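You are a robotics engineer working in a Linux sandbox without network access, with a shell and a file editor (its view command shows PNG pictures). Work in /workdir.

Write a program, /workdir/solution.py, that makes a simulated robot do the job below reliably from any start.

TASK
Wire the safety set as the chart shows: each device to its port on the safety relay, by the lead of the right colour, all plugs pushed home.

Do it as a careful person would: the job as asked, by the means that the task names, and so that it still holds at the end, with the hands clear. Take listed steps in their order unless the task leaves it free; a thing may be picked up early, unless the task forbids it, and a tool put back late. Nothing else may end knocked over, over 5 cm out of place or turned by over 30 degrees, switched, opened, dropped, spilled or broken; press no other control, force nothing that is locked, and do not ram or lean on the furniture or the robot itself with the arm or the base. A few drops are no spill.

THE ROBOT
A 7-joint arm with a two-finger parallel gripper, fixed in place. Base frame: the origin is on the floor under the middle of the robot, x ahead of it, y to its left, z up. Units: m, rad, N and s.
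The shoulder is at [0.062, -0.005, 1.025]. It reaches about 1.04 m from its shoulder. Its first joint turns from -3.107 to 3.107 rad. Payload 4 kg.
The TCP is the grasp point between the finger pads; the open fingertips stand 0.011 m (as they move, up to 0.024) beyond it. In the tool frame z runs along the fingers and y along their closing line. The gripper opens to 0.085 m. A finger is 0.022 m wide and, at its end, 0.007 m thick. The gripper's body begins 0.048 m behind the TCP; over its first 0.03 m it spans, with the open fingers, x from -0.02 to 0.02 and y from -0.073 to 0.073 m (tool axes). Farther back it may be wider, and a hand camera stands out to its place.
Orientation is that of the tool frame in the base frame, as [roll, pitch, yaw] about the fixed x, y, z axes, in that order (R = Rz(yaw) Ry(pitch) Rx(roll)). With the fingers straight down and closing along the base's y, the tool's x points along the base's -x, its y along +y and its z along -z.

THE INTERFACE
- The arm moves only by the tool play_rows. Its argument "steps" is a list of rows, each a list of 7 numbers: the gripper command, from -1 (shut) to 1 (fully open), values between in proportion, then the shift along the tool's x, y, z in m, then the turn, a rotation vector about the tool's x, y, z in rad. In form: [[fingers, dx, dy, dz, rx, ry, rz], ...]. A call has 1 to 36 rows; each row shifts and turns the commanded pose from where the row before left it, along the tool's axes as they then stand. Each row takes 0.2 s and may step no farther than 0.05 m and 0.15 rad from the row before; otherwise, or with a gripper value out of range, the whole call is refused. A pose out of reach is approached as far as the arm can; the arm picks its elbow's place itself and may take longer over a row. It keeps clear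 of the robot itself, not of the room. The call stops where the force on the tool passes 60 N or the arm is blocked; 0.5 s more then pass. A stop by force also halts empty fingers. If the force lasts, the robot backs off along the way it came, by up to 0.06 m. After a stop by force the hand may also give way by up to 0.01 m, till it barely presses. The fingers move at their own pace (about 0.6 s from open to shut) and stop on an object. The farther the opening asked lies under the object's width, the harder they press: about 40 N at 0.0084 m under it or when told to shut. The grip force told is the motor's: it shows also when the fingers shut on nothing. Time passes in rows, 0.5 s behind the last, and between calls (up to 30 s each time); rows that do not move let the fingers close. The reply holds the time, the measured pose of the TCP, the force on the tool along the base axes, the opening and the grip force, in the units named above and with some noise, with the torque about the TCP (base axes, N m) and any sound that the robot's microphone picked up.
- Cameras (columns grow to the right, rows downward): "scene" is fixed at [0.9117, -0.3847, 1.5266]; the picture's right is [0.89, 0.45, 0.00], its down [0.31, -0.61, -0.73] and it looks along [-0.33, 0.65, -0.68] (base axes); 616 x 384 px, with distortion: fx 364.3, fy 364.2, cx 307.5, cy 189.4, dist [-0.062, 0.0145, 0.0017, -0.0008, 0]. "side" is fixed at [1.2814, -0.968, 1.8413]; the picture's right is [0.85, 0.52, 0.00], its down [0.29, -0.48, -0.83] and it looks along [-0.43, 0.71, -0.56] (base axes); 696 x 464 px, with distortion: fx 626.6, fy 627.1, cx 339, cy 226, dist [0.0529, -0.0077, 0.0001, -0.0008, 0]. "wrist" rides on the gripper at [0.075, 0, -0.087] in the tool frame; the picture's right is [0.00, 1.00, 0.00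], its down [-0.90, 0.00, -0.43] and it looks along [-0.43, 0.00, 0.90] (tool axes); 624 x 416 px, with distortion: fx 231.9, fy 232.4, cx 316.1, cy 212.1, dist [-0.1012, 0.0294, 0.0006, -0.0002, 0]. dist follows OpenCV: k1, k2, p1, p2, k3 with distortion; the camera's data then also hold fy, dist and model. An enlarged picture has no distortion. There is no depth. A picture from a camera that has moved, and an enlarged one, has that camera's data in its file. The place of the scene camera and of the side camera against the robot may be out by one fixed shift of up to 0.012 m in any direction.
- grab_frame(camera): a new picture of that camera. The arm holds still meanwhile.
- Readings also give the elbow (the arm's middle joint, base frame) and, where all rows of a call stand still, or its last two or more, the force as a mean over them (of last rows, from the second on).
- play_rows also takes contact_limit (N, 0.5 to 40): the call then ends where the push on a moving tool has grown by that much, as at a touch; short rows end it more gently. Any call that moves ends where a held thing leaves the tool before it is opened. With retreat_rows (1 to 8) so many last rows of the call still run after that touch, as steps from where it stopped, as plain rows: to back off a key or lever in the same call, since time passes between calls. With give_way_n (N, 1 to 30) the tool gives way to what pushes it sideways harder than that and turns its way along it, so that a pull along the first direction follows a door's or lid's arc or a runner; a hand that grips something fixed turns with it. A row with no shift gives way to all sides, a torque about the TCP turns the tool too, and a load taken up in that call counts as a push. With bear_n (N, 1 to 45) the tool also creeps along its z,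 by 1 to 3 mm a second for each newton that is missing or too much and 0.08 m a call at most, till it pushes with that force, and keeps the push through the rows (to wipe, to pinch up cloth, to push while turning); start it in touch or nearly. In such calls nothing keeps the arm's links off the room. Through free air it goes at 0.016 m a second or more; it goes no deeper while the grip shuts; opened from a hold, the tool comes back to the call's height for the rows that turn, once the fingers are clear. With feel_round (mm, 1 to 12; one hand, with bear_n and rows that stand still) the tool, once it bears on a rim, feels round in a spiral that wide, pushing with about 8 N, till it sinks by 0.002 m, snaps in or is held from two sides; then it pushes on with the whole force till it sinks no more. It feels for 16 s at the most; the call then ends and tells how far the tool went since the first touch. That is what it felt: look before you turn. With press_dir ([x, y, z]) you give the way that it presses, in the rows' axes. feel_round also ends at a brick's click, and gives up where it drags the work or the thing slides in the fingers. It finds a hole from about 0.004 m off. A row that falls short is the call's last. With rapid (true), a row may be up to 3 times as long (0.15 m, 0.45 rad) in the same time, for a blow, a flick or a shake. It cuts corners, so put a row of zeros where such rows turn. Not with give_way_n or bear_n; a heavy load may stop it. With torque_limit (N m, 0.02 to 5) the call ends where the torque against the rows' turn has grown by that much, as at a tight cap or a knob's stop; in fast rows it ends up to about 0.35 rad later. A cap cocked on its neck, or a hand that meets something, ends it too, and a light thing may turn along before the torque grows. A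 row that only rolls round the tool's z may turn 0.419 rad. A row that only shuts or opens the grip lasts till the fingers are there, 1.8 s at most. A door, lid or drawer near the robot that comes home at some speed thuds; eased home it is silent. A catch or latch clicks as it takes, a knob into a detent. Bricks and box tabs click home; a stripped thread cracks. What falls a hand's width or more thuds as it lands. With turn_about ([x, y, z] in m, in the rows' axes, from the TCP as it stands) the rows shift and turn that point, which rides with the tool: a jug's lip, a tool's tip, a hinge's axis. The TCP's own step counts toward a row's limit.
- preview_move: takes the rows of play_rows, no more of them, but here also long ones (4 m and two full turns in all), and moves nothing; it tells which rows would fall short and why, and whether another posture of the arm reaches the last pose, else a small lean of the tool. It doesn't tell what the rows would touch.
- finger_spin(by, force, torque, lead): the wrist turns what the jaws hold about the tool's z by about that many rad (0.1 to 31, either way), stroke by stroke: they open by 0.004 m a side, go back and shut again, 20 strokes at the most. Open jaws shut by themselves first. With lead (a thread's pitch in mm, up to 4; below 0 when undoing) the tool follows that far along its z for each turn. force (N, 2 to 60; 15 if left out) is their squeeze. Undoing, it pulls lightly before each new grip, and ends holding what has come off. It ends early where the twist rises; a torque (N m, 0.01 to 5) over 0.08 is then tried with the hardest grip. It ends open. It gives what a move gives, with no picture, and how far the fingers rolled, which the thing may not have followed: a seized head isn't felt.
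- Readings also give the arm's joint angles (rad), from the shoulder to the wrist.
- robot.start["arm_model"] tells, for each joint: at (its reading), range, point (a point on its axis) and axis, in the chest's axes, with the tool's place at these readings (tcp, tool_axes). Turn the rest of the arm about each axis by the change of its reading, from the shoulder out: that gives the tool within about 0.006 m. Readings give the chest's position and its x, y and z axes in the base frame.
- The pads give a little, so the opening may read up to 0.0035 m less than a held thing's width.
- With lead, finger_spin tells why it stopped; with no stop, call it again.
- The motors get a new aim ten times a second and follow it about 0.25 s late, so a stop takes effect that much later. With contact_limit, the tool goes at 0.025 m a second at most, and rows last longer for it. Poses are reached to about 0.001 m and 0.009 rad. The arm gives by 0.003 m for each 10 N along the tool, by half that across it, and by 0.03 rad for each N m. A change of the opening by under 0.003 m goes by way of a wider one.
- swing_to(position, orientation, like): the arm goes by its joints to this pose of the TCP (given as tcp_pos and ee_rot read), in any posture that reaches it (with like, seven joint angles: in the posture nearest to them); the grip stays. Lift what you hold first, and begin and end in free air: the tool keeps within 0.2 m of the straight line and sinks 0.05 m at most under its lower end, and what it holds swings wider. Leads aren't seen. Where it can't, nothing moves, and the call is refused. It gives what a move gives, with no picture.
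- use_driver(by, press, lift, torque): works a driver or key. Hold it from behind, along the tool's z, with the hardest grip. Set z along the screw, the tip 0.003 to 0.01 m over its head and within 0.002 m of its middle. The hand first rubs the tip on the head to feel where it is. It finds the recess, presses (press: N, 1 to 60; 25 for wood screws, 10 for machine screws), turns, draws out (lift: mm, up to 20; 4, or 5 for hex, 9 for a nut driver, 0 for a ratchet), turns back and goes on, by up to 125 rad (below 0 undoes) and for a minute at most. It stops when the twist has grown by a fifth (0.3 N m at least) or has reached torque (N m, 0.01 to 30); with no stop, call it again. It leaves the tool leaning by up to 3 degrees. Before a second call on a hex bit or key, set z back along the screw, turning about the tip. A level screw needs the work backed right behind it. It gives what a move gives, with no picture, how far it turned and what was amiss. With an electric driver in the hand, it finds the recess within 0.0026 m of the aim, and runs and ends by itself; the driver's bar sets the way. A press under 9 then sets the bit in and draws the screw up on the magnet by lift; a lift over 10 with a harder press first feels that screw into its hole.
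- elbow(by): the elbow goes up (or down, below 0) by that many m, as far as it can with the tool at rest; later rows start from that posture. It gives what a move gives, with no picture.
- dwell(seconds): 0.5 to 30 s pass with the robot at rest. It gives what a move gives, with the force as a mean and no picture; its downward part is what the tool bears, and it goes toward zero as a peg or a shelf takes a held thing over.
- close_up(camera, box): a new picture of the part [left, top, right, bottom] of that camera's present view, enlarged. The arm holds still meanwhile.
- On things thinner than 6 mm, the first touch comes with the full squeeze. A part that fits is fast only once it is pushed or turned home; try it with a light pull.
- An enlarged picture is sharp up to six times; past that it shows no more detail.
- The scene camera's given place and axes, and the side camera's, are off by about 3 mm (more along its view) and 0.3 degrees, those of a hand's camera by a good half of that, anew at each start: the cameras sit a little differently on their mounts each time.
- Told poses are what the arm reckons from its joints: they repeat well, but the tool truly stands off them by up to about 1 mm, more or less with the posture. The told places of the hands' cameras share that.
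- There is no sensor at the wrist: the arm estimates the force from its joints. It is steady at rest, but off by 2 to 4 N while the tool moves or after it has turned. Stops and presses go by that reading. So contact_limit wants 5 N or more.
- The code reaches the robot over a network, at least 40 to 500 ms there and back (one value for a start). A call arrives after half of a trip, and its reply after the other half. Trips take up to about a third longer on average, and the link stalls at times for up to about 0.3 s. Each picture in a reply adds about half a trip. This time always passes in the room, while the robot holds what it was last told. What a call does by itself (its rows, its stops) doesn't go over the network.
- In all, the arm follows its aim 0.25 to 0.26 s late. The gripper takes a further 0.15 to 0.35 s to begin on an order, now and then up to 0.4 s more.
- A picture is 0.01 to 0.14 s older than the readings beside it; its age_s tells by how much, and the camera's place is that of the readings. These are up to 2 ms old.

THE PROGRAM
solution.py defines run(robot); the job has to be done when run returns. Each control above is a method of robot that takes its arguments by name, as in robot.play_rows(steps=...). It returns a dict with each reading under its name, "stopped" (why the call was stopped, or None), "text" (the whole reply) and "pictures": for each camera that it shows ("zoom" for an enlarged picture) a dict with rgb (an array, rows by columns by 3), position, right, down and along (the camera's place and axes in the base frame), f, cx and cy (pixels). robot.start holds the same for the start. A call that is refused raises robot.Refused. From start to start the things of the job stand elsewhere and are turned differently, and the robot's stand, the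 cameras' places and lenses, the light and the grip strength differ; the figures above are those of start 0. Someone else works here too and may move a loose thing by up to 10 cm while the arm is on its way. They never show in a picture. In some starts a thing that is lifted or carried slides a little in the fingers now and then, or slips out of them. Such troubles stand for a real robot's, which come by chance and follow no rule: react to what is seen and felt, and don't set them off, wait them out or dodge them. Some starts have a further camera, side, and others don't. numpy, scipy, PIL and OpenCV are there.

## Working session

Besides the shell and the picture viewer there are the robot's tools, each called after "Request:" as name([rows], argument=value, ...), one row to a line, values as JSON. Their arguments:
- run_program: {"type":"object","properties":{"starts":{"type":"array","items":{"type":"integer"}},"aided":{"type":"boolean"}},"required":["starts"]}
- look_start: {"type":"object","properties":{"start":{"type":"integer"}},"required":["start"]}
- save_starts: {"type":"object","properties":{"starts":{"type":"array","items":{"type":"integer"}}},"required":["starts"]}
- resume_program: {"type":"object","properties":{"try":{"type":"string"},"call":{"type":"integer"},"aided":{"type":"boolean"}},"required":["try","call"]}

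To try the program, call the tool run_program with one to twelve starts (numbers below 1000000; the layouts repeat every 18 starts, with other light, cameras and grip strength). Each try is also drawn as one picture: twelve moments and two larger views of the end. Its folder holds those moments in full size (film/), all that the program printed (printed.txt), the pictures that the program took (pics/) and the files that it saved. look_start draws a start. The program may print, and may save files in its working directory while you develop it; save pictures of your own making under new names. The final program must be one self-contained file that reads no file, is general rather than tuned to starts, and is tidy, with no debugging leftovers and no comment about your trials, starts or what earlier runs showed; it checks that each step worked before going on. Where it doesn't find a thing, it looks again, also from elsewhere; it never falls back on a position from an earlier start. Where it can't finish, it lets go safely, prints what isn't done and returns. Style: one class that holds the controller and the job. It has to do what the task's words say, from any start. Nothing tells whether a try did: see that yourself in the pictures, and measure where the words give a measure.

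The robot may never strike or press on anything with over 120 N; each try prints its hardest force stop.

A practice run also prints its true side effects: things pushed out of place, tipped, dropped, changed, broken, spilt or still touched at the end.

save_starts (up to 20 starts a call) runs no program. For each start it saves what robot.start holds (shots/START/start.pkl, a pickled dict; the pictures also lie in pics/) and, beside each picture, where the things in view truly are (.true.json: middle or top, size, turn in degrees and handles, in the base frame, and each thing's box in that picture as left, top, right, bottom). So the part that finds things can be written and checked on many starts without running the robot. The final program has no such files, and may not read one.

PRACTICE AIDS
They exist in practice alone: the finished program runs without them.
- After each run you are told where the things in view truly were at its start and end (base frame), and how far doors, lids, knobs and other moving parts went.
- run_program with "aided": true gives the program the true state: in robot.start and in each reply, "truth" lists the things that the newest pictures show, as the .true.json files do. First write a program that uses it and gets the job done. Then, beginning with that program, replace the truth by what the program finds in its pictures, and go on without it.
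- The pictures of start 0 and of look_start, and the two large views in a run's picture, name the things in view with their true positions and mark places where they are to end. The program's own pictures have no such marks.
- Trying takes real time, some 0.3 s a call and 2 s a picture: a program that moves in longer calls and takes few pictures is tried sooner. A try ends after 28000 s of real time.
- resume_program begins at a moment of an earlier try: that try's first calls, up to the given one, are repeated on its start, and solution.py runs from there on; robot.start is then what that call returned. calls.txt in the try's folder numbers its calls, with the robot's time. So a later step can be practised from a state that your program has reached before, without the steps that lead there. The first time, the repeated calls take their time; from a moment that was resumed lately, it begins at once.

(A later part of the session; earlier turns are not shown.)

Request:
run_program(starts=[3,9,11,12,13,15], aided=true)

```text
start 3: the program ran to its end; ended at 251 s after 116 calls; force stops 0; side effects: none; picture: runs/020_start3/film.png
truly, at the start (base frame, m): yellow lead middle [0.613, 0.039, 0.743]; yellow plug middle [0.667, 0.138, 0.748], turned -43.0 degrees; yellow plug middle [0.708, 0.1, 0.748], turned -43.0 degrees; blue lead middle [0.11, 0.664, 0.743]; blue plug middle [0.137, 0.773, 0.748], turned -28.0 degrees; blue plug middle [0.186, 0.747, 0.748], turned -28.0 degrees; red lead middle [0.288, 0.655, 0.743]; red plug middle [0.328, 0.761, 0.748], turned -35.0 degrees; red plug middle [0.373, 0.729, 0.748], turned -35.0 degrees; orange lead middle [0.444, 0.32, 0.743]; orange plug middle [0.302, 0.455, 0.748], turned -139.0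 degrees; orange plug middle [0.587, 0.186, 0.748], turned 52.0 degrees; green lead middle [0.889, 0.049, 0.743]; green plug middle [0.885, 0.162, 0.748], turned -12.0 degrees; green plug middle [0.939, 0.151, 0.748], turned -12.0 degrees
truly, at the end (base frame, m): yellow lead middle [0.578, 0.08, 0.75]; yellow plug middle [0.561, 0.173, 0.748], turned -143.0 degrees; yellow plug middle [0.634, 0.173, 0.748], turned 143.0 degrees; blue lead middle [0.065, 0.658, 0.743]; blue plug middle [0.126, 0.737, 0.748], turned -62.0 degrees; blue plug middle [0.153, 0.735, 0.748], turned -42.0 degrees; red lead middle [0.27, 0.572, 0.745]; red plug middle [0.29, 0.441, 0.748], turned 62.0 degrees; red plug middle [0.418, 0.65, 0.748], turned 105.0 degrees; orange lead middle [0.387, 0.282, 0.743]; orange plug middle [0.305, 0.458, 0.748], turned -148.0 degrees; orange plug middle [0.432, 0.092, 0.748], turned 8.0 degrees; green lead middle [0.839, 0.196, 0.743]; green plug middle [0.734, 0.303, 0.748], turned 30.0 degrees; green plug middle [0.972, 0.266, 0.748], turned -48.0 degrees; wiring chart middle [0.715, 0.536, 0.873], turned -36.0 degrees

start 9: the program ran to its end; ended at 360 s after 160 calls; force stops 0; side effects: ss orange lead b is still touched; picture: runs/020_start9/film.png
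truly, at the start (base frame, m): yellow lead middle [0.588, -0.383, 0.743]; yellow plug middle [0.703, -0.387, 0.748], turned -111.0 degrees; yellow plug middle [0.684, -0.438, 0.748], turned -111.0 degrees; blue lead middle [0.442, 0.413, 0.743]; blue plug middle [0.551, 0.442, 0.748], turned -84.0 degrees; blue plug middle [0.552, 0.389, 0.748], turned -92.0 degrees; red lead middle [0.482, 0.314, 0.743]; red plug middle [0.596, 0.304, 0.748], turned -105.0 degrees; red plug middle [0.576, 0.253, 0.748], turned -111.0 degrees; orange lead middle [0.372, -0.006, 0.743]; orange plug middle [0.377, 0.189, 0.748], turned 174.0 degrees; orange plug middle [0.37, -0.202, 0.748], turned 4.0 degrees; green lead middle [0.365, -0.497, 0.743]; green plug middle [0.478, -0.482, 0.748], turned -97.0 degrees; green plug middle [0.471, -0.537, 0.748], turned -97.0 degrees; wiring chart middle [0.736, 0.029, 0.873], turned -93.0 degrees
truly, at the end (base frame, m): yellow lead middle [0.744, -0.3, 0.746]; yellow plug middle [0.635, -0.31, 0.748], turned -74.0 degrees; yellow plug middle [0.708, -0.198, 0.748], turned -160.0 degrees; blue lead middle [0.454, 0.315, 0.743]; blue plug middle [0.617, 0.322, 0.748], turned -96.0 degrees; blue plug middle [0.375, 0.177, 0.748], turned 165.0 degrees; red lead middle [0.391, 0.314, 0.745]; red plug middle [0.517, 0.328, 0.748], turned -96.0 degrees; red plug middle [0.474, 0.241, 0.748], turned -108.0 degrees; orange lead middle [0.382, -0.095, 0.749]; orange plug middle [0.4, -0.284, 0.748], turned 18.0 degrees; orange plug middle [0.464, 0.034, 0.778], turned 165.0 degrees; green lead middle [0.341, -0.512, 0.744]; green plug middle [0.462, -0.541, 0.748], turned -118.0 degrees; green plug middle [0.409, -0.59, 0.748], turned -116.0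 degrees; wiring chart middle [0.736, 0.029, 0.873], turned -93.0 degrees

start 11: the program ran to its end; ended at 361 s after 162 calls; force stops 0; side effects: ss orange lead b is still touched; picture: runs/020_start11/film.png
truly, at the start (base frame, m): yellow lead middle [0.551, -0.478, 0.743]; yellow plug middle [0.666, -0.469, 0.748], turned -105.0 degrees; yellow plug middle [0.652, -0.522, 0.748], turned -105.0 degrees; blue lead middle [0.452, 0.354, 0.743]; blue plug middle [0.564, 0.339, 0.748], turned -111.0 degrees; blue plug middle [0.544, 0.288, 0.748], turned -111.0 degrees; red lead middle [0.581, 0.152, 0.743]; red plug middle [0.66, 0.227, 0.748], turned -55.0 degrees; red plug middle [0.692, 0.182, 0.748], turned -55.0 degrees; orange lead middle [0.377, -0.098, 0.743]; orange plug middle [0.39, 0.098, 0.748], turned 171.0 degrees; orange plug middle [0.367, -0.293, 0.748], turned 2.0 degrees; green lead middle [0.349, -0.611, 0.743]; green plug middle [0.454, -0.57, 0.748], turned -83.0 degrees; green plug middle [0.461, -0.625, 0.748], turned -83.0 degrees
truly, at the end (base frame, m): yellow lead middle [0.424, -0.395, 0.744]; yellow plug middle [0.52, -0.466, 0.748], turned -129.0 degrees; yellow plug middle [0.483, -0.305, 0.748], turned -30.0 degrees; blue lead middle [0.433, 0.186, 0.743]; blue plug middle [0.581, 0.281, 0.748], turned -64.0 degrees; blue plug middle [0.369, 0.021, 0.748], turned 163.0 degrees; red lead middle [0.489, 0.142, 0.743]; red plug middle [0.538, 0.242, 0.748], turned -43.0 degrees; orange lead middle [0.393, -0.205, 0.75]; orange plug middle [0.392, -0.399, 0.751], turned 4.0 degrees; orange plug middle [0.465, -0.065, 0.779], turned 110.0 degrees; green lead middle [0.319, -0.649, 0.745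]; green plug middle [0.379, -0.559, 0.748], turned 150.0 degrees; green plug middle [0.415, -0.653, 0.748], turned 62.0 degrees; wiring chart middle [0.792, -0.159, 0.873], turned -107.0 degrees

start 12: the program ran to its end; ended at 351 s after 161 calls; force stops 0; side effects: ss orange lead a is still touched; picture: runs/020_start12/film.png
truly, at the start (base frame, m): yellow lead middle [0.624, 0.196, 0.743]; yellow plug middle [0.699, 0.281, 0.748], turned -56.0 degrees; yellow plug middle [0.73, 0.235, 0.748], turned -56.0 degrees; blue lead middle [-0.006, 0.674, 0.743]; blue plug middle [0.036, 0.779, 0.748], turned -36.0 degrees; blue plug middle [0.081, 0.747, 0.748], turned -36.0 degrees; red lead middle [0.192, 0.714, 0.743]; red plug middle [0.225, 0.823, 0.748], turned -31.0 degrees; red plug middle [0.273, 0.794, 0.748], turned -31.0 degrees; orange lead middle [0.301, 0.425, 0.743]; orange plug middle [0.193, 0.589, 0.748], turned -152.0 degrees; orange plug middle [0.41, 0.263, 0.748], turned 39.0 degrees; green lead middle [0.723, 0.093, 0.743]; green plug middle [0.772, 0.196, 0.748], turned -40.0 degrees; green plug middle [0.815, 0.16, 0.748], turned -40.0 degrees
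truly, at the end (base frame, m): yellow lead middle [0.495, 0.259, 0.744]; yellow plug middle [0.627, 0.249, 0.748], turned -91.0 degrees; yellow plug middle [0.403, 0.334, 0.748], turned 54.0 degrees; blue lead middle [0.094, 0.55, 0.743]; blue plug middle [0.125, 0.698, 0.748], turned -26.0 degrees; blue plug middle [0.224, 0.473, 0.748], turned -107.0 degrees; red lead middle [0.181, 0.559, 0.743]; red plug middle [0.144, 0.675, 0.748], turned 5.0 degrees; red plug middle [0.203, 0.66, 0.748], turned 6.0 degrees; orange lead middle [0.323, 0.341, 0.748]; orange plug middle [0.304, 0.496, 0.778], turned 131.0 degrees; orange plug middle [0.451, 0.201, 0.748], turned -129.0 degrees; green lead middle [0.719, 0.16, 0.747]; green plug middle [0.732, 0.276, 0.748], turned 180.0 degrees; green plug middle [0.815, 0.145, 0.748], turned 67.0 degrees; wiring chart middle [0.715, 0.562, 0.873], turned -28.0 degrees

start 13: the program ran to its end; ended at 369 s after 165 calls; force stops 0; side effects: ss orange lead a is still touched; picture: runs/020_start13/film.png
truly, at the start (base frame, m): yellow lead middle [0.666, 0.196, 0.743]; yellow plug middle [0.752, 0.272, 0.748], turned -67.0 degrees; yellow plug middle [0.773, 0.222, 0.748], turned -67.0 degrees; blue lead middle [0.127, 0.766, 0.743]; blue plug middle [0.202, 0.851, 0.748], turned -56.0 degrees; blue plug middle [0.233, 0.805, 0.748], turned -56.0 degrees; red lead middle [0.151, 0.551, 0.743]; red plug middle [0.158, 0.664, 0.748], turned -18.0 degrees; red plug middle [0.211, 0.646, 0.748], turned -18.0 degrees; orange lead middle [0.311, 0.333, 0.743]; orange plug middle [0.149, 0.443, 0.748], turned -129.0 degrees; orange plug middle [0.474, 0.224, 0.748], turned 61.0 degrees; green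 lead middle [0.686, -0.05, 0.743]; green plug middle [0.71, 0.061, 0.748], turned -27.0 degrees; green plug middle [0.76, 0.036, 0.748], turned -27.0 degrees
truly, at the end (base frame, m): yellow lead middle [0.494, 0.092, 0.744]; yellow plug middle [0.611, 0.16, 0.748], turned -69.0 degrees; yellow plug middle [0.36, 0.092, 0.748], turned 85.0 degrees; blue lead middle [0.079, 0.438, 0.748]; blue plug middle [0.036, 0.549, 0.748], turned -151.0 degrees; blue plug middle [0.113, 0.514, 0.748], turned 150.0 degrees; red lead middle [0.076, 0.449, 0.743]; red plug middle [0.082, 0.559, 0.748], turned -26.0 degrees; red plug middle [0.158, 0.538, 0.748], turned -29.0 degrees; orange lead middle [0.326, 0.272, 0.748]; orange plug middle [0.302, 0.424, 0.778], turned 133.0 degrees; orange plug middle [0.464, 0.142, 0.748], turned 171.0 degrees; green lead middle [0.676, -0.126, 0.745]; green plug middle [0.722, -0.017, 0.75], turned 164.0 degrees; green plug middle [0.736, -0.068, 0.748], turned 109.0 degrees; wiring chart middle [0.528, 0.609, 0.873], turned -48.0 degrees

start 15: the program ran to its end; ended at 340 s after 147 calls; force stops 0; side effects: ss orange lead b is still touched; picture: runs/020_start15/film.png
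truly, at the start (base frame, m): yellow lead middle [0.769, 0.214, 0.745]; yellow plug middle [0.755, 0.321, 0.748], turned -47.0 degrees; yellow plug middle [0.793, 0.281, 0.748], turned -47.0 degrees; blue lead middle [0.146, 0.703, 0.743]; blue plug middle [0.251, 0.746, 0.748], turned -82.0 degrees; blue plug middle [0.259, 0.691, 0.748], turned -82.0 degrees; red lead middle [0.279, 0.628, 0.743]; red plug middle [0.352, 0.713, 0.748], turned -55.0 degrees; red plug middle [0.384, 0.668, 0.748], turned -55.0 degrees; orange lead middle [0.467, 0.245, 0.743]; orange plug middle [0.313, 0.366, 0.748], turned -133.0 degrees; orange plug middle [0.623, 0.127, 0.748], turned 58.0 degrees; green lead middle [0.735, -0.039, 0.743]; green plug middle [0.821, 0.035, 0.748], turned -64.0 degrees; green plug middle [0.846, -0.015, 0.748], turned -64.0 degrees
truly, at the end (base frame, m): yellow lead middle [0.663, 0.116, 0.75]; yellow plug middle [0.765, 0.141, 0.748], turned 156.0 degrees; yellow plug middle [0.721, 0.138, 0.754], turned 156.0 degrees; blue lead middle [0.059, 0.61, 0.743]; blue plug middle [0.165, 0.662, 0.748], turned -80.0 degrees; blue plug middle [0.15, 0.631, 0.748], turned -40.0 degrees; red lead middle [0.562, 0.796, 0.743]; red plug middle [0.638, 0.873, 0.748], turned -59.0 degrees; red plug middle [0.659, 0.851, 0.748], turned -47.0 degrees; orange lead middle [0.469, 0.247, 0.752]; orange plug middle [0.619, 0.125, 0.75], turned 55.0 degrees; orange plug middle [0.41, 0.388, 0.778], turned 141.0 degrees; green lead middle [0.735, -0.039, 0.743]; green plug middle [0.821, 0.035, 0.748], turned -64.0 degrees; green plug middle [0.846, -0.015, 0.748], turned -64.0 degrees; wiring chart middle [0.734, 0.594, 0.873], turned -39.0 degrees
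```

```bash
cd /workdir && ls runs | tail -8 && wc -l src/*.py && for s in 3 9; do echo "=== $s"; grep -v '^  \.' runs/020_start$s/log.txt | cut -c1-160 | head -150; done
```

```text
018_start1
019_start1
020_start11
020_start12
020_start13
020_start15
020_start3
020_start9
   67 src/00_head.py
    8 src/05_dev.py
   95 src/10_geom.py
   58 src/20_rack.py
   84 src/30_chart.py
  172 src/40_leads.py
  166 src/60_class.py
   93 src/62_find.py
  125 src/64_grip.py
  152 src/66_wire.py
   33 src/90_dev.py
   48 src/95_job.py
 1101 total
=== 3
rack 5 [ 2.4  0.9 -9.2] -0.0018 mount [-0.  0.  0.] [0.  0.1 0.1 0.1 0. ]
touch -0.0005988453599858681
rack 22 [2.  2.1 0. ] 0.0013 mount [-1.6  2.3  1.2] [0.3 0.1 0.2 0.  0.1 0.1 0.2 0.2 0.1 0.2 0.1 0.2 0.2 0.1 0.1 0.1 0.3 0.3 0.2 0.1 0.2 0.1]
[[0.0, 0.0, 0.81, 0.0, 0.0], [0.0, 0.0, 0.0, 0.0, 0.96], [1.0, 0.0, 0.0, 0.0, 0.0], [0.0, 1.0, 0.0, 0.0, 0.0], [0.0, 0.0, 0.0, 0.81, 0.0]]
[[0.5, 0.97, 0.65, 0.53, 0.47], [0.75, 0.49, 0.48, 0.98, 0.41], [0.98, 0.46, 0.59, 0.64, 0.34], [0.62, 0.66, 0.97, 0.56, 0.59], [0.5, 0.4, 0.58, 0.46, 0.97]]
[[0.84, 0.51, 0.55, 0.37, 0.36], [0.6, 0.83, 0.44, 0.28, 0.33], [0.5, 0.4, 0.85, 0.33, 0.34], [0.35, 0.34, 0.28, 0.93, 0.56], [0.28, 0.31, 0.26, 0.43, 0.95]]
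chart [ 0.197  -0.1089  0.1536] 0.8909091353416443 [ 0.1975 -0.1085  0.1547] [('yellow', 0.036, 0.212), ('blue', -0.036, 0.142), ('red', 0.072, -0.142), ('orang
  drift blue [0.1 0. ] 2.0
pick blue [-0.0707  0.4529  0.0021 -2.7964  0.    ] 0.028 0.0 0.0
W 22 111.2 blue V1 [-0.2    0.454  0.133] [-0.06   0.481  0.009 -1.971] [-0.034  0.449  0.009 12.029]
W 23 114.8 blue V1 [-0.2    0.454  0.134] [-0.036  0.478  0.009 -3.971] [-0.021  0.45   0.009 12.029]
W 24 118.5 blue V1 [-0.2    0.454  0.134] [-0.02   0.474  0.009 -7.971] [-0.01   0.449  0.009 11.029]
W 25 122.2 blue V1 [-0.2    0.454  0.134] [ -0.007   0.474   0.009 -12.971] [0.006 0.448 0.009 7.029]
  drift red [-0.  -0.1] 2.0999999999999943
pick red [0.1678 0.3422 0.0078 0.1984 0.    ] 0.028 0.3 0.0
  fit 28 [0.1637 0.3423 0.0078 0.1769 0.016 ] 1.0
W 29 153.9 red V2 [-0.13   0.143  0.135] [ -0.086   0.142   0.009 111.029] [  0.141   0.214   0.009 154.029]
W 30 157.6 red V2 [-0.13   0.143  0.135] [ -0.083   0.143   0.009 107.029] [  0.155   0.202   0.009 150.029]
W 31 161.3 red V2 [-0.13   0.143  0.135] [ -0.083   0.143   0.009 107.029] [  0.155   0.2     0.009 150.029]
W 32 164.9 red V2 [-0.13   0.143  0.135] [ -0.083   0.143   0.009 107.029] [  0.155   0.2     0.009 150.029]
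  drift green [0.1 0. ] 2.1999999999999886
pick green [-0.0008 -0.5799  0.0021  4.8539  0.    ] 0.028 0.3 0.0
W 36 190.7 green V0 [-0.15  -0.572  0.137] [ 0.001 -0.461  0.009 40.029] [ 0.055 -0.531  0.009 29.029]
W 37 194.4 green V0 [-0.15  -0.572  0.137] [ 0.018 -0.443  0.009 44.029] [ 0.077 -0.52   0.009 30.029]
W 38 198.1 green V0 [-0.15  -0.572  0.137] [ 0.036 -0.423  0.009 47.029] [ 0.101 -0.51   0.009 27.029]
W 39 201.7 green V0 [-0.15  -0.572  0.137] [ 0.052 -0.404  0.009 50.029] [ 0.125 -0.5    0.009 24.029]
  drift yellow [0.1 0. ] 2.0
pick yellow [-0.1559 -0.3408  0.0021 -3.0508  0.    ] 0.028 0.0 0.0
W 43 232.5 yellow V1 [-0.2   -0.341  0.135] [  -0.101   -0.266    0.009 -107.971] [ -0.058  -0.343   0.009 168.029]
W 44 236.2 yellow V1 [-0.2   -0.341  0.134] [ -0.081  -0.239   0.009 -97.971] [  -0.03    -0.292    0.009 -173.971]
W 45 239.9 yellow V1 [-0.2   -0.341  0.134] [ -0.081  -0.238   0.009 -97.971] [  -0.029   -0.29     0.009 -171.971]
W 46 243.5 yellow V1 [-0.2   -0.341  0.134] [ -0.081  -0.238   0.009 -97.971] [  -0.029   -0.29     0.009 -171.971]
=== 9
rack 5 [  2.4  -0.3 -12.3] 0.0002 mount [-0. -0. -0.] [0.  0.1 0.1 0.1 0. ]
touch -0.001102976883593492
rack 22 [ 0.3 -0.8  0. ] -0.0001 mount [ 0.1 -0.9  0.6] [0.3 0.2 0.2 0.4 0.2 0.1 0.  0.2 0.3 0.1 0.1 0.1 0.1 0.2 0.2 0.3 0.4 0.5 0.1 0.1 0.1 0.2]
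[[0.0, 0.0, 0.77, 0.0, 0.0], [0.0, 0.0, 0.0, 0.0, 0.92], [1.0, 0.0, 0.0, 0.0, 0.0], [0.0, 1.0, 0.0, 0.0, 0.0], [0.0, 0.0, 0.0, 0.74, 0.0]]
[[0.48, 0.97, 0.65, 0.56, 0.49], [0.75, 0.52, 0.51, 0.98, 0.42], [0.98, 0.47, 0.6, 0.66, 0.34], [0.65, 0.68, 0.97, 0.6, 0.56], [0.55, 0.44, 0.56, 0.47, 0.94]]
[[0.79, 0.49, 0.54, 0.37, 0.43], [0.59, 0.77, 0.46, 0.33, 0.39], [0.5, 0.36, 0.8, 0.34, 0.4], [0.36, 0.36, 0.32, 0.92, 0.54], [0.26, 0.25, 0.19, 0.35, 0.72]]
chart [ 0.147   0.0714 -0.053 ] 0.9044870138168335 [ 0.1474  0.0718 -0.0537] [('yellow', 0.036, 0.212), ('blue', -0.036, 0.142), ('red', 0.072, -0.142), ('orang
  drift blue [ 0.1 -0. ] 1.7000000000000028
pick blue [ 0.0487  0.4266  0.0078 -0.0316  0.    ] 0.028 0.0 0.0
  fit 21 [ 0.047   0.4268  0.0083 -0.0377  0.0238] 1.0
W 22 111.9 blue V2 [-0.129  0.229  0.135] [ 0.067  0.384  0.008 -6.007] [ -0.14    0.222   0.008 -97.007]
W 23 115.2 blue V2 [-0.13   0.229  0.134] [ 0.067  0.384  0.008 -6.007] [ -0.139   0.222   0.008 -97.007]
W 24 118.4 blue V2 [-0.13   0.229  0.134] [ 0.067  0.384  0.008 -6.007] [ -0.139   0.222   0.008 -97.007]
W 25 121.7 blue V2 [-0.13   0.229  0.134] [ 0.067  0.384  0.008 -6.007] [ -0.139   0.222   0.008 -97.007]
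  drift red [-0.3  0.1] 1.7999999999999972
pick red [-0.0393  0.3275  0.0021  2.7667  0.    ] 0.028 0.0 0.0
W 29 147.0 red V0 [-0.188  0.328  0.133] [ -0.038   0.356   0.008 -13.007] [ -0.064   0.294   0.008 -15.007]
W 30 150.3 red V0 [-0.188  0.328  0.133] [ -0.038   0.356   0.008 -13.007] [ -0.064   0.294   0.008 -16.007]
W 31 153.5 red V0 [-0.188  0.328  0.133] [ -0.038   0.356   0.008 -13.007] [ -0.064   0.294   0.008 -16.007]
W 32 156.8 red V0 [-0.188  0.328  0.133] [ -0.038   0.356   0.008 -13.007] [ -0.064   0.294   0.008 -16.007]
  drift green [0.1 0.1] 1.700000000000017
pick green [-0.1545 -0.4846  0.0021  2.9681  0.    ] 0.028 0.0 0.0
W 36 188.8 green V1 [-0.2   -0.486  0.134] [ -0.039  -0.501   0.008 -29.007] [ -0.091  -0.552   0.008 -27.007]
W 37 192.1 green V1 [-0.2   -0.486  0.134] [ -0.038  -0.503   0.008 -28.007] [ -0.091  -0.552   0.008 -26.007]
W 38 195.3 green V1 [-0.2   -0.486  0.134] [ -0.038  -0.503   0.008 -28.007] [ -0.091  -0.552   0.008 -26.007]
W 39 198.5 green V1 [-0.2   -0.486  0.134] [ -0.038  -0.503   0.008 -28.007] [ -0.091  -0.552   0.008 -26.007]
  drift yellow [ 0.2 -0. ] 1.700000000000017
pick yellow [ 0.2    -0.3496  0.0078 -0.3416  0.    ] 0.028 0.1 0.0
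  fit 42 [ 0.1978 -0.3487  0.0082 -0.3595  0.0206] 1.0
W 43 223.1 yellow V2 [ 0.096 -0.283  0.193] [  0.132  -0.305   0.008 -94.007] [   0.21    -0.414    0.008 -176.007]
W 44 226.4 yellow V2 [ 0.096 -0.283  0.193] [  0.136  -0.296   0.008 -90.007] [   0.221   -0.393    0.008 -169.007]
W 45 229.6 yellow V2 [ 0.096 -0.283  0.193] [  0.138  -0.294   0.008 -86.007] [   0.234   -0.38     0.008 -163.007]
W 46 232.8 yellow V2 [ 0.096 -0.283  0.193] [  0.139  -0.293   0.008 -76.007] [   0.25    -0.374    0.008 -166.007]
pick orange [-0.2286 -0.1529  0.0078 -1.8316  0.    ] 0.028 0.0 0.0
  fit 48 [-0.2288 -0.1508  0.0082 -1.8834  0.0117] 1.0
W 49 269.1 lay -0.21 1 [-0.039 -0.21   0.055] [-0.102  0.106  0.008 71.993] [  -0.034   -0.21     0.039 -117.007]
W 50 272.4 lay -0.21 1 [-0.039 -0.21   0.056] [-0.102  0.106  0.008 71.993] [  -0.034   -0.21     0.039 -118.007]
W 51 275.6 lay -0.21 1 [-0.039 -0.21   0.056] [-0.102  0.106  0.008 71.993] [  -0.034   -0.21     0.039 -118.007]
W 52 297.1 lay 0.142 -1 [-0.04   0.142  0.054] [ -0.087  -0.178   0.008 107.993] [  -0.035    0.141    0.038 -112.007]
W 53 300.4 lay 0.142 -1 [-0.04   0.142  0.054] [ -0.087  -0.178   0.008 107.993] [  -0.035    0.141    0.038 -112.007]
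W 54 303.6 lay 0.142 -1 [-0.04   0.142  0.054] [ -0.087  -0.178   0.008 107.993] [  -0.035    0.141    0.038 -112.007]
W 55 325.1 lay -0.142 1 [-0.04  -0.142  0.055] [-0.116  0.176  0.008 74.993] [  -0.034   -0.142    0.038 -130.007]
W 56 328.4 lay -0.142 1 [-0.04  -0.142  0.055] [-0.116  0.176  0.008 74.993] [  -0.034   -0.142    0.038 -131.007]
W 57 331.6 lay -0.142 1 [-0.04  -0.142  0.055] [-0.116  0.176  0.008 74.993] [  -0.034   -0.142    0.038 -131.007]
W 58 353.1 lay 0.072 -1 [-0.041  0.072  0.055] [ -0.1    -0.246   0.008 107.993] [  -0.036    0.072    0.038 -104.007]
W 59 356.4 lay 0.072 -1 [-0.041  0.071  0.055] [ -0.1    -0.246   0.008 107.993] [  -0.036    0.072    0.038 -105.007]
W 60 359.6 lay 0.072 -1 [-0.041  0.071  0.055] [ -0.1    -0.246   0.008 107.993] [  -0.036    0.072    0.038 -105.007]
```

```bash
cd /workdir && cat src/00_head.py src/05_dev.py src/60_class.py
```

```text
"""Wires the safety set as its chart shows.

The program finds the rack of devices, reads the chart, and then takes the leads one by one:
it grips a plug, lays the lead out in front of the rack, pushes the plug into its relay port,
and does the same with the other plug at the device.

Most places are in the rack's frame: the origin is on the table under the relay's middle port,
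x points into the rack, y along it to the left and z up. Lengths are in metres.
"""
from collections import Counter, namedtuple

import cv2
import numpy as np
from scipy import ndimage
from scipy.optimize import least_squares, linear_sum_assignment, minimize
from scipy.spatial.transform import Rotation

# The rack: sockets along its face, and its parts as boxes (x0, x1, y0, y1, top).
PORT_Y = (0.072, 0.036, 0.0, -0.036, -0.072)
DEVICE_Y = (0.212, 0.142, -0.142, -0.210, -0.278)
SOCKET_Z = 0.038
RELAY_LENGTH, RELAY_DEPTH, RACK_TOP = 0.200, 0.094, 0.058
RACK_BOXES = ((0.0, 0.094, -0.100, 0.100, 0.060), (0.0, 0.084, -0.308, 0.242, 0.060),
              (-0.006, 0.100, -0.316, 0.250, 0.004),
              (0.050, 0.080, 0.126, 0.158, 0.182), (0.050, 0.080, 0.196, 0.228, 0.182),
              (0.046, 0.080, -0.164, -0.120, 0.092), (0.040, 0.080, -0.230, -0.190, 0.122),
              (0.035, 0.084, -0.303, -0.253, 0.097))
BENCH = (-0.24, 0.39, -0.655, 0.585)
USUAL_BENCH_HEIGHT = 0.75
LANDING_X, LAID_LENGTH, LEAD_DROP = -0.10, 0.335, 0.40
LAYING_PATH = ((0.0, 0.98), (0.10, 0.95), (0.25, 0.90), (0.42, 0.82), (0.75, 0.62), (0.92, 0.42))
SEARCH_SPOTS = ((0.0, 0.40), (0.0, -0.44), (-0.12, 0.0), (0.17, 0.22), (0.14, -0.26), (0.12, 0.0))

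# The chart: a leaning board with a row for each device (name, coloured bar, port number).
CHART_LEAN, CHART_WIDTH, CHART_HEIGHT = np.radians(60), 0.42, 0.305
CHART_ROWS = (0.207, 0.163, 0.118, 0.074, 0.030)
CHART_NAME, CHART_BAR, CHART_NUMBER = (-0.205, -0.036), (-0.030, 0.118), (0.128, 0.179)

# A plug, measured forwards from the middle of its coloured body, and its cable.
PLUG_RADIUS, NUT_RADIUS, PIN_RADIUS, CABLE_RADIUS = 0.0075, 0.0080, 0.0039, 0.0021
PLUG_Z, BOOT_RADII = 0.0078, (0.0043, 0.00345)
BOOT_END, BODY_END, NUT_END, PIN_END = -0.0245, 0.0135, 0.0226, 0.0336

# The arm, and the hand as boxes in the tool frame (x0, x1, half width, whether it widens with the opening, z0, z1).
UPPER_ARM, FOREARM, TOOL_LENGTH = 0.4208, 0.3144, 0.3095
WRIST_REACH = (0.262, 0.726)
WRIST_BEND = 1.88
FREE_ROLL_MIDDLE = 0.5
FINGERTIP, PAD_HALF_WIDTH, FINGER_THICKNESS = 0.024, 0.011, 0.007
HAND_BOXES = ((-0.011, 0.011, 0.007, True, -0.013, 0.024), (-0.007, 0.007, 0.0135, True, -0.020, 0.0175),
              (-0.014, 0.014, 0.029, True, -0.040, -0.017), (-0.019, 0.019, 0.056, False, -0.050, -0.022),
              (-0.020, 0.020, 0.068, False, -0.100, -0.050), (-0.052, 0.040, 0.038, False, -0.130, -0.075),
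              (0.040, 0.097, 0.046, False, -0.130, -0.084), (-0.048, 0.076, 0.048, False, -0.200, -0.130),
              (-0.048, 0.048, 0.048, False, -0.340, -0.200))

# Finger openings, and heights of the TCP.
FULL_OPENING, PLUG_OPENING, CABLE_OPENING, SOCKET_OPENING = 0.085, 0.028, 0.020, 0.022
HOLD_DEPTH, LOW_Z, SAFE_Z, HANG_Z = 0.017, 0.095, 0.31, 0.45
SWING_ROWS = 6

HUES = {"red": (340, 10), "orange": (10, 34), "yellow": (34, 70), "green": (95, 175), "blue": (195, 250)}
UP = np.array([0.0, 0.0, 1.0])

# A hold on a plug or a stretch of cable, the fingers swung along it (tilt) and across it (roll).
Grip = namedtuple("Grip", "part opening tilt roll")


def self_log(*a):
    np.set_printoptions(precision=4, suppress=True, linewidth=250)
    with open('log.txt', 'a') as f: print(*a, file=f)


DEV_LIMIT, DEV_TRIES = 560, 4


class Wiring:
    """The robot's controller and the wiring job."""

    def __init__(self, robot):
        self.robot = robot
        self.start = self.reading = robot.start
        self.origin, self.axes = np.zeros(3), np.eye(3)
        self.opening = FULL_OPENING
        self.gains = {name: white_balance(p["rgb"]) for name, p in robot.start["pictures"].items()}
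        self.lens = robot.start["pictures"]["wrist"]
        position, axes = self.tool()
        self.mount = (axes.T @ (self.lens["position"] - position),
                      np.array([self.lens[k] for k in ("right", "down", "along")]) @ axes)
        self.mount_error = np.zeros(3)
        self.face_views = {}
        self.chart = None
        self.maps = {}
        self.last_seen = {}
        self.hold = (HOLD_DEPTH, 0.0)
        self.bad_grips = []
        self.seated = {}

    # ------------------------------------------------------------ frames and pictures

    def tool(self):
        """The tool's place and axes as last read."""
        axes = Rotation.from_euler("xyz", self.reading["ee_rot"]).as_matrix()
        return (self.reading["tcp_pos"] - self.origin) @ self.axes, self.axes.T @ axes

    def shoulder(self):
        start = self.start
        return (np.add(start["chest position"], [*start["arm_model"]["point"][0][:2], 0]) - self.origin) @ self.axes

    def shift_frame(self, shift, turn=0.0):
        """Moves the working frame's origin to shift and turns the frame about the vertical."""
        self.origin, self.axes = self.origin + self.axes @ shift, self.axes @ turn_z(turn)

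    def view(self, picture, camera):
        """A picture with balanced colours and its camera's place in the working frame."""
        view = {k: picture[k] for k in ("f", "fy", "cx", "cy", "dist") if k in picture}
        view["rgb"] = np.asarray(picture["rgb"], np.float32) * (self.gains[camera] / 255).astype(np.float32)
        view["eye"] = (picture["position"] - self.origin) @ self.axes
        view["axes"] = np.array([picture[k] for k in ("right", "down", "along")]) @ self.axes
        if camera == "wrist":
            view["tool_axes"] = self.tool()[1]
            view["eye"] += view["tool_axes"] @ self.mount_error
            view["tool"], view["opening"] = self.tool(), self.reading["finger_gap"]  # DEV
        self.dump(view)  # DEV
        return view

    def look(self, camera="wrist"):
        return self.view(self.robot.grab_frame(camera=camera)["pictures"][camera], camera)

    def look_closely(self, points):
        """An enlarged hand-camera picture that holds the points."""
        position, axes = self.tool()
        now = dict(self.lens, eye=position + axes @ (self.mount[0] + self.mount_error), axes=self.mount[1] @ axes.T)
        size = np.array(self.lens["rgb"].shape[1::-1])
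        pixels = np.clip(np.nan_to_num(project(now, points)), 0, size)
        low, high = pixels.min(0), pixels.max(0)
        span = size * np.clip(((high - low) / size).max(), 1 / 6, 0.95)
        corner = np.clip((low + high - span) / 2, 0, size - span)
        box = [int(v) for v in (*corner, *(corner + span))]
        return self.view(self.robot.close_up(camera="wrist", box=box)["pictures"]["zoom"], "wrist")

    # ------------------------------------------------------------ motion

    def bearing(self, position):
        offset = np.asarray(position)[:2] - self.shoulder()[:2]
        return np.arctan2(offset[1], offset[0])

    def pose(self, position, yaw, tilt=0.0):
        """A tool pose (x, y, z, yaw, swing along x and y), its yaw counted within the last joint's range."""
        middle = self.bearing(position) + FREE_ROLL_MIDDLE
        return np.array([*position, middle + wrap(yaw - middle), *tilt * heading(yaw)[:2]])

    def present_pose(self):
        position, axes = self.tool()
        swing = axes[:2, 2] / np.sinc(np.arccos(np.clip(-axes[2, 2], -1, 1)) / np.pi)
        upright = tool_axes(0, *swing).T @ axes
        return self.pose(position, np.arctan2(upright[0, 1], upright[1, 1])) + [0, 0, 0, 0, *swing]

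    def reaches(self, pose):
        """Whether the elbow and the wrist can bend as this pose needs."""
        fingers = tool_axes(*pose[3:])[:, 2]
        span = pose[:3] - TOOL_LENGTH * fingers - self.shoulder()
        length = np.linalg.norm(span)
        if not WRIST_REACH[0] < length < WRIST_REACH[1]:
            return False
        corner = np.arccos((FOREARM ** 2 + length ** 2 - UPPER_ARM ** 2) / (2 * FOREARM * length))
        forearm = heading(np.arctan2(span[1], span[0]), np.arcsin(span[2] / length) - 0.85 * corner)
        return forearm @ fingers > np.cos(WRIST_BEND)

    def leaned(self, pose):
        """The pose, with the fingertips swung out or in as little as it takes to reach it."""
        outwards = np.array([0, 0, 0, 0, *heading(self.bearing(pose))[:2]])
        options = (pose + side * lean * outwards for lean in np.arange(0, 1.2, 0.02) for side in (1, -1))
        return next(filter(self.reaches, options), pose)

    def play(self, poses, still=1, **options):
        """Runs through (position, axes) poses in rows of lawful length; returns whether the last one was reached."""
        fingers = float(np.clip(2 * self.opening / FULL_OPENING - 1, -1, 1))
        rows, (position, axes) = [], self.tool()
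        for next_position, next_axes in poses:
            shift, turn = next_position - position, Rotation.from_matrix(axes.T @ next_axes).as_rotvec()
            count = int(max(np.linalg.norm(shift) / 0.048, np.linalg.norm(turn) / 0.145)) + 1
            for _ in range(count):
                rows.append([fingers, *(shift @ axes / count).tolist(), *(turn / count).tolist()])
                axes = axes @ Rotation.from_rotvec(turn / count).as_matrix()
            position = next_position
        rows += [[fingers, 0, 0, 0, 0, 0, 0]] * still
        for first in range(0, len(rows), 36):
            self.reading = self.robot.play_rows(steps=rows[first:first + 36], **options)
            self.trace(position if first + 36 >= len(rows) else None)  # DEV
            if self.reading["stopped"] or "out of reach" in self.reading["text"]:
                return False
        return True

    def go(self, *targets, step=0.04, gently=False, **options):
        """Moves through poses in straight lines, leaning the tool where the arm needs that.

        Gently, the path is averaged over one swing of a hanging lead, which then stays calm.
        """
        path = self.present_pose()[None]
        for target in map(self.leaned, targets):
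            change = target - path[-1]
            count = int(max(np.linalg.norm(change[:3]), 0.3 * np.linalg.norm(change[3:])) / step) + 1
            path = np.vstack([path, np.linspace(path[-1], target, count + 1)[1:]])
        if gently:
            path = np.pad(path, ((SWING_ROWS - 1,), (0,)), "edge")
            path = np.lib.stride_tricks.sliding_window_view(path, SWING_ROWS, 0).mean(2)
        return self.play([(pose[:3], tool_axes(*pose[3:])) for pose in map(self.leaned, path[1:])], **options)

    def slide(self, shift, **options):
        return self.go(self.present_pose() + [*shift, 0, 0, 0], **options)

    def travel(self, target):
        """Rises to the safe height, goes across to above the target, and comes down to it."""
        here = self.present_pose()
        risen, above = (pose + [0, 0, max(0.0, SAFE_Z - pose[2]), 0, 0, 0] for pose in (here, target))
        return self.go(risen, above, target)

    def set_fingers(self, opening):
        self.opening = opening
        self.play([], still=4)

    def arm_pose(self, joints):
        """The tool's place and axes in the base frame at the given joint angles."""
        model = self.start["arm_model"]
        rotation, shift = np.eye(3), np.array(self.start["chest position"])
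        for point, axis, change in zip(np.array(model["point"]), np.array(model["axis"]), np.subtract(joints, model["at"])):
            turn = Rotation.from_rotvec(axis * change).as_matrix()
            rotation, shift = rotation @ turn, shift + rotation @ (point - turn @ point)
        return rotation @ model["tcp"] + shift, rotation @ np.array(model["tool_axes"]).T

    def flip_wrist(self, bearing):
        """Turns the wrist over, so that the last joint is mid-range when the camera is on the robot's side."""
        for wrist in ([0.55, 0.25, 2.6], [0.55 - np.pi, -0.25, 2.6 - np.pi]):
            joints = [bearing - 0.6, 0.1, -0.7, 1.85, *wrist]
            position, axes = self.arm_pose(joints)
            self.reading = self.robot.swing_to(position=position.tolist(), like=joints,
                                               orientation=Rotation.from_matrix(axes).as_euler("xyz").tolist())
            self.trace()  # DEV
        position = self.tool()[0]
        self.play([(position, tool_axes(*self.pose(position, self.bearing(position), 0.8)[3:]))])
```

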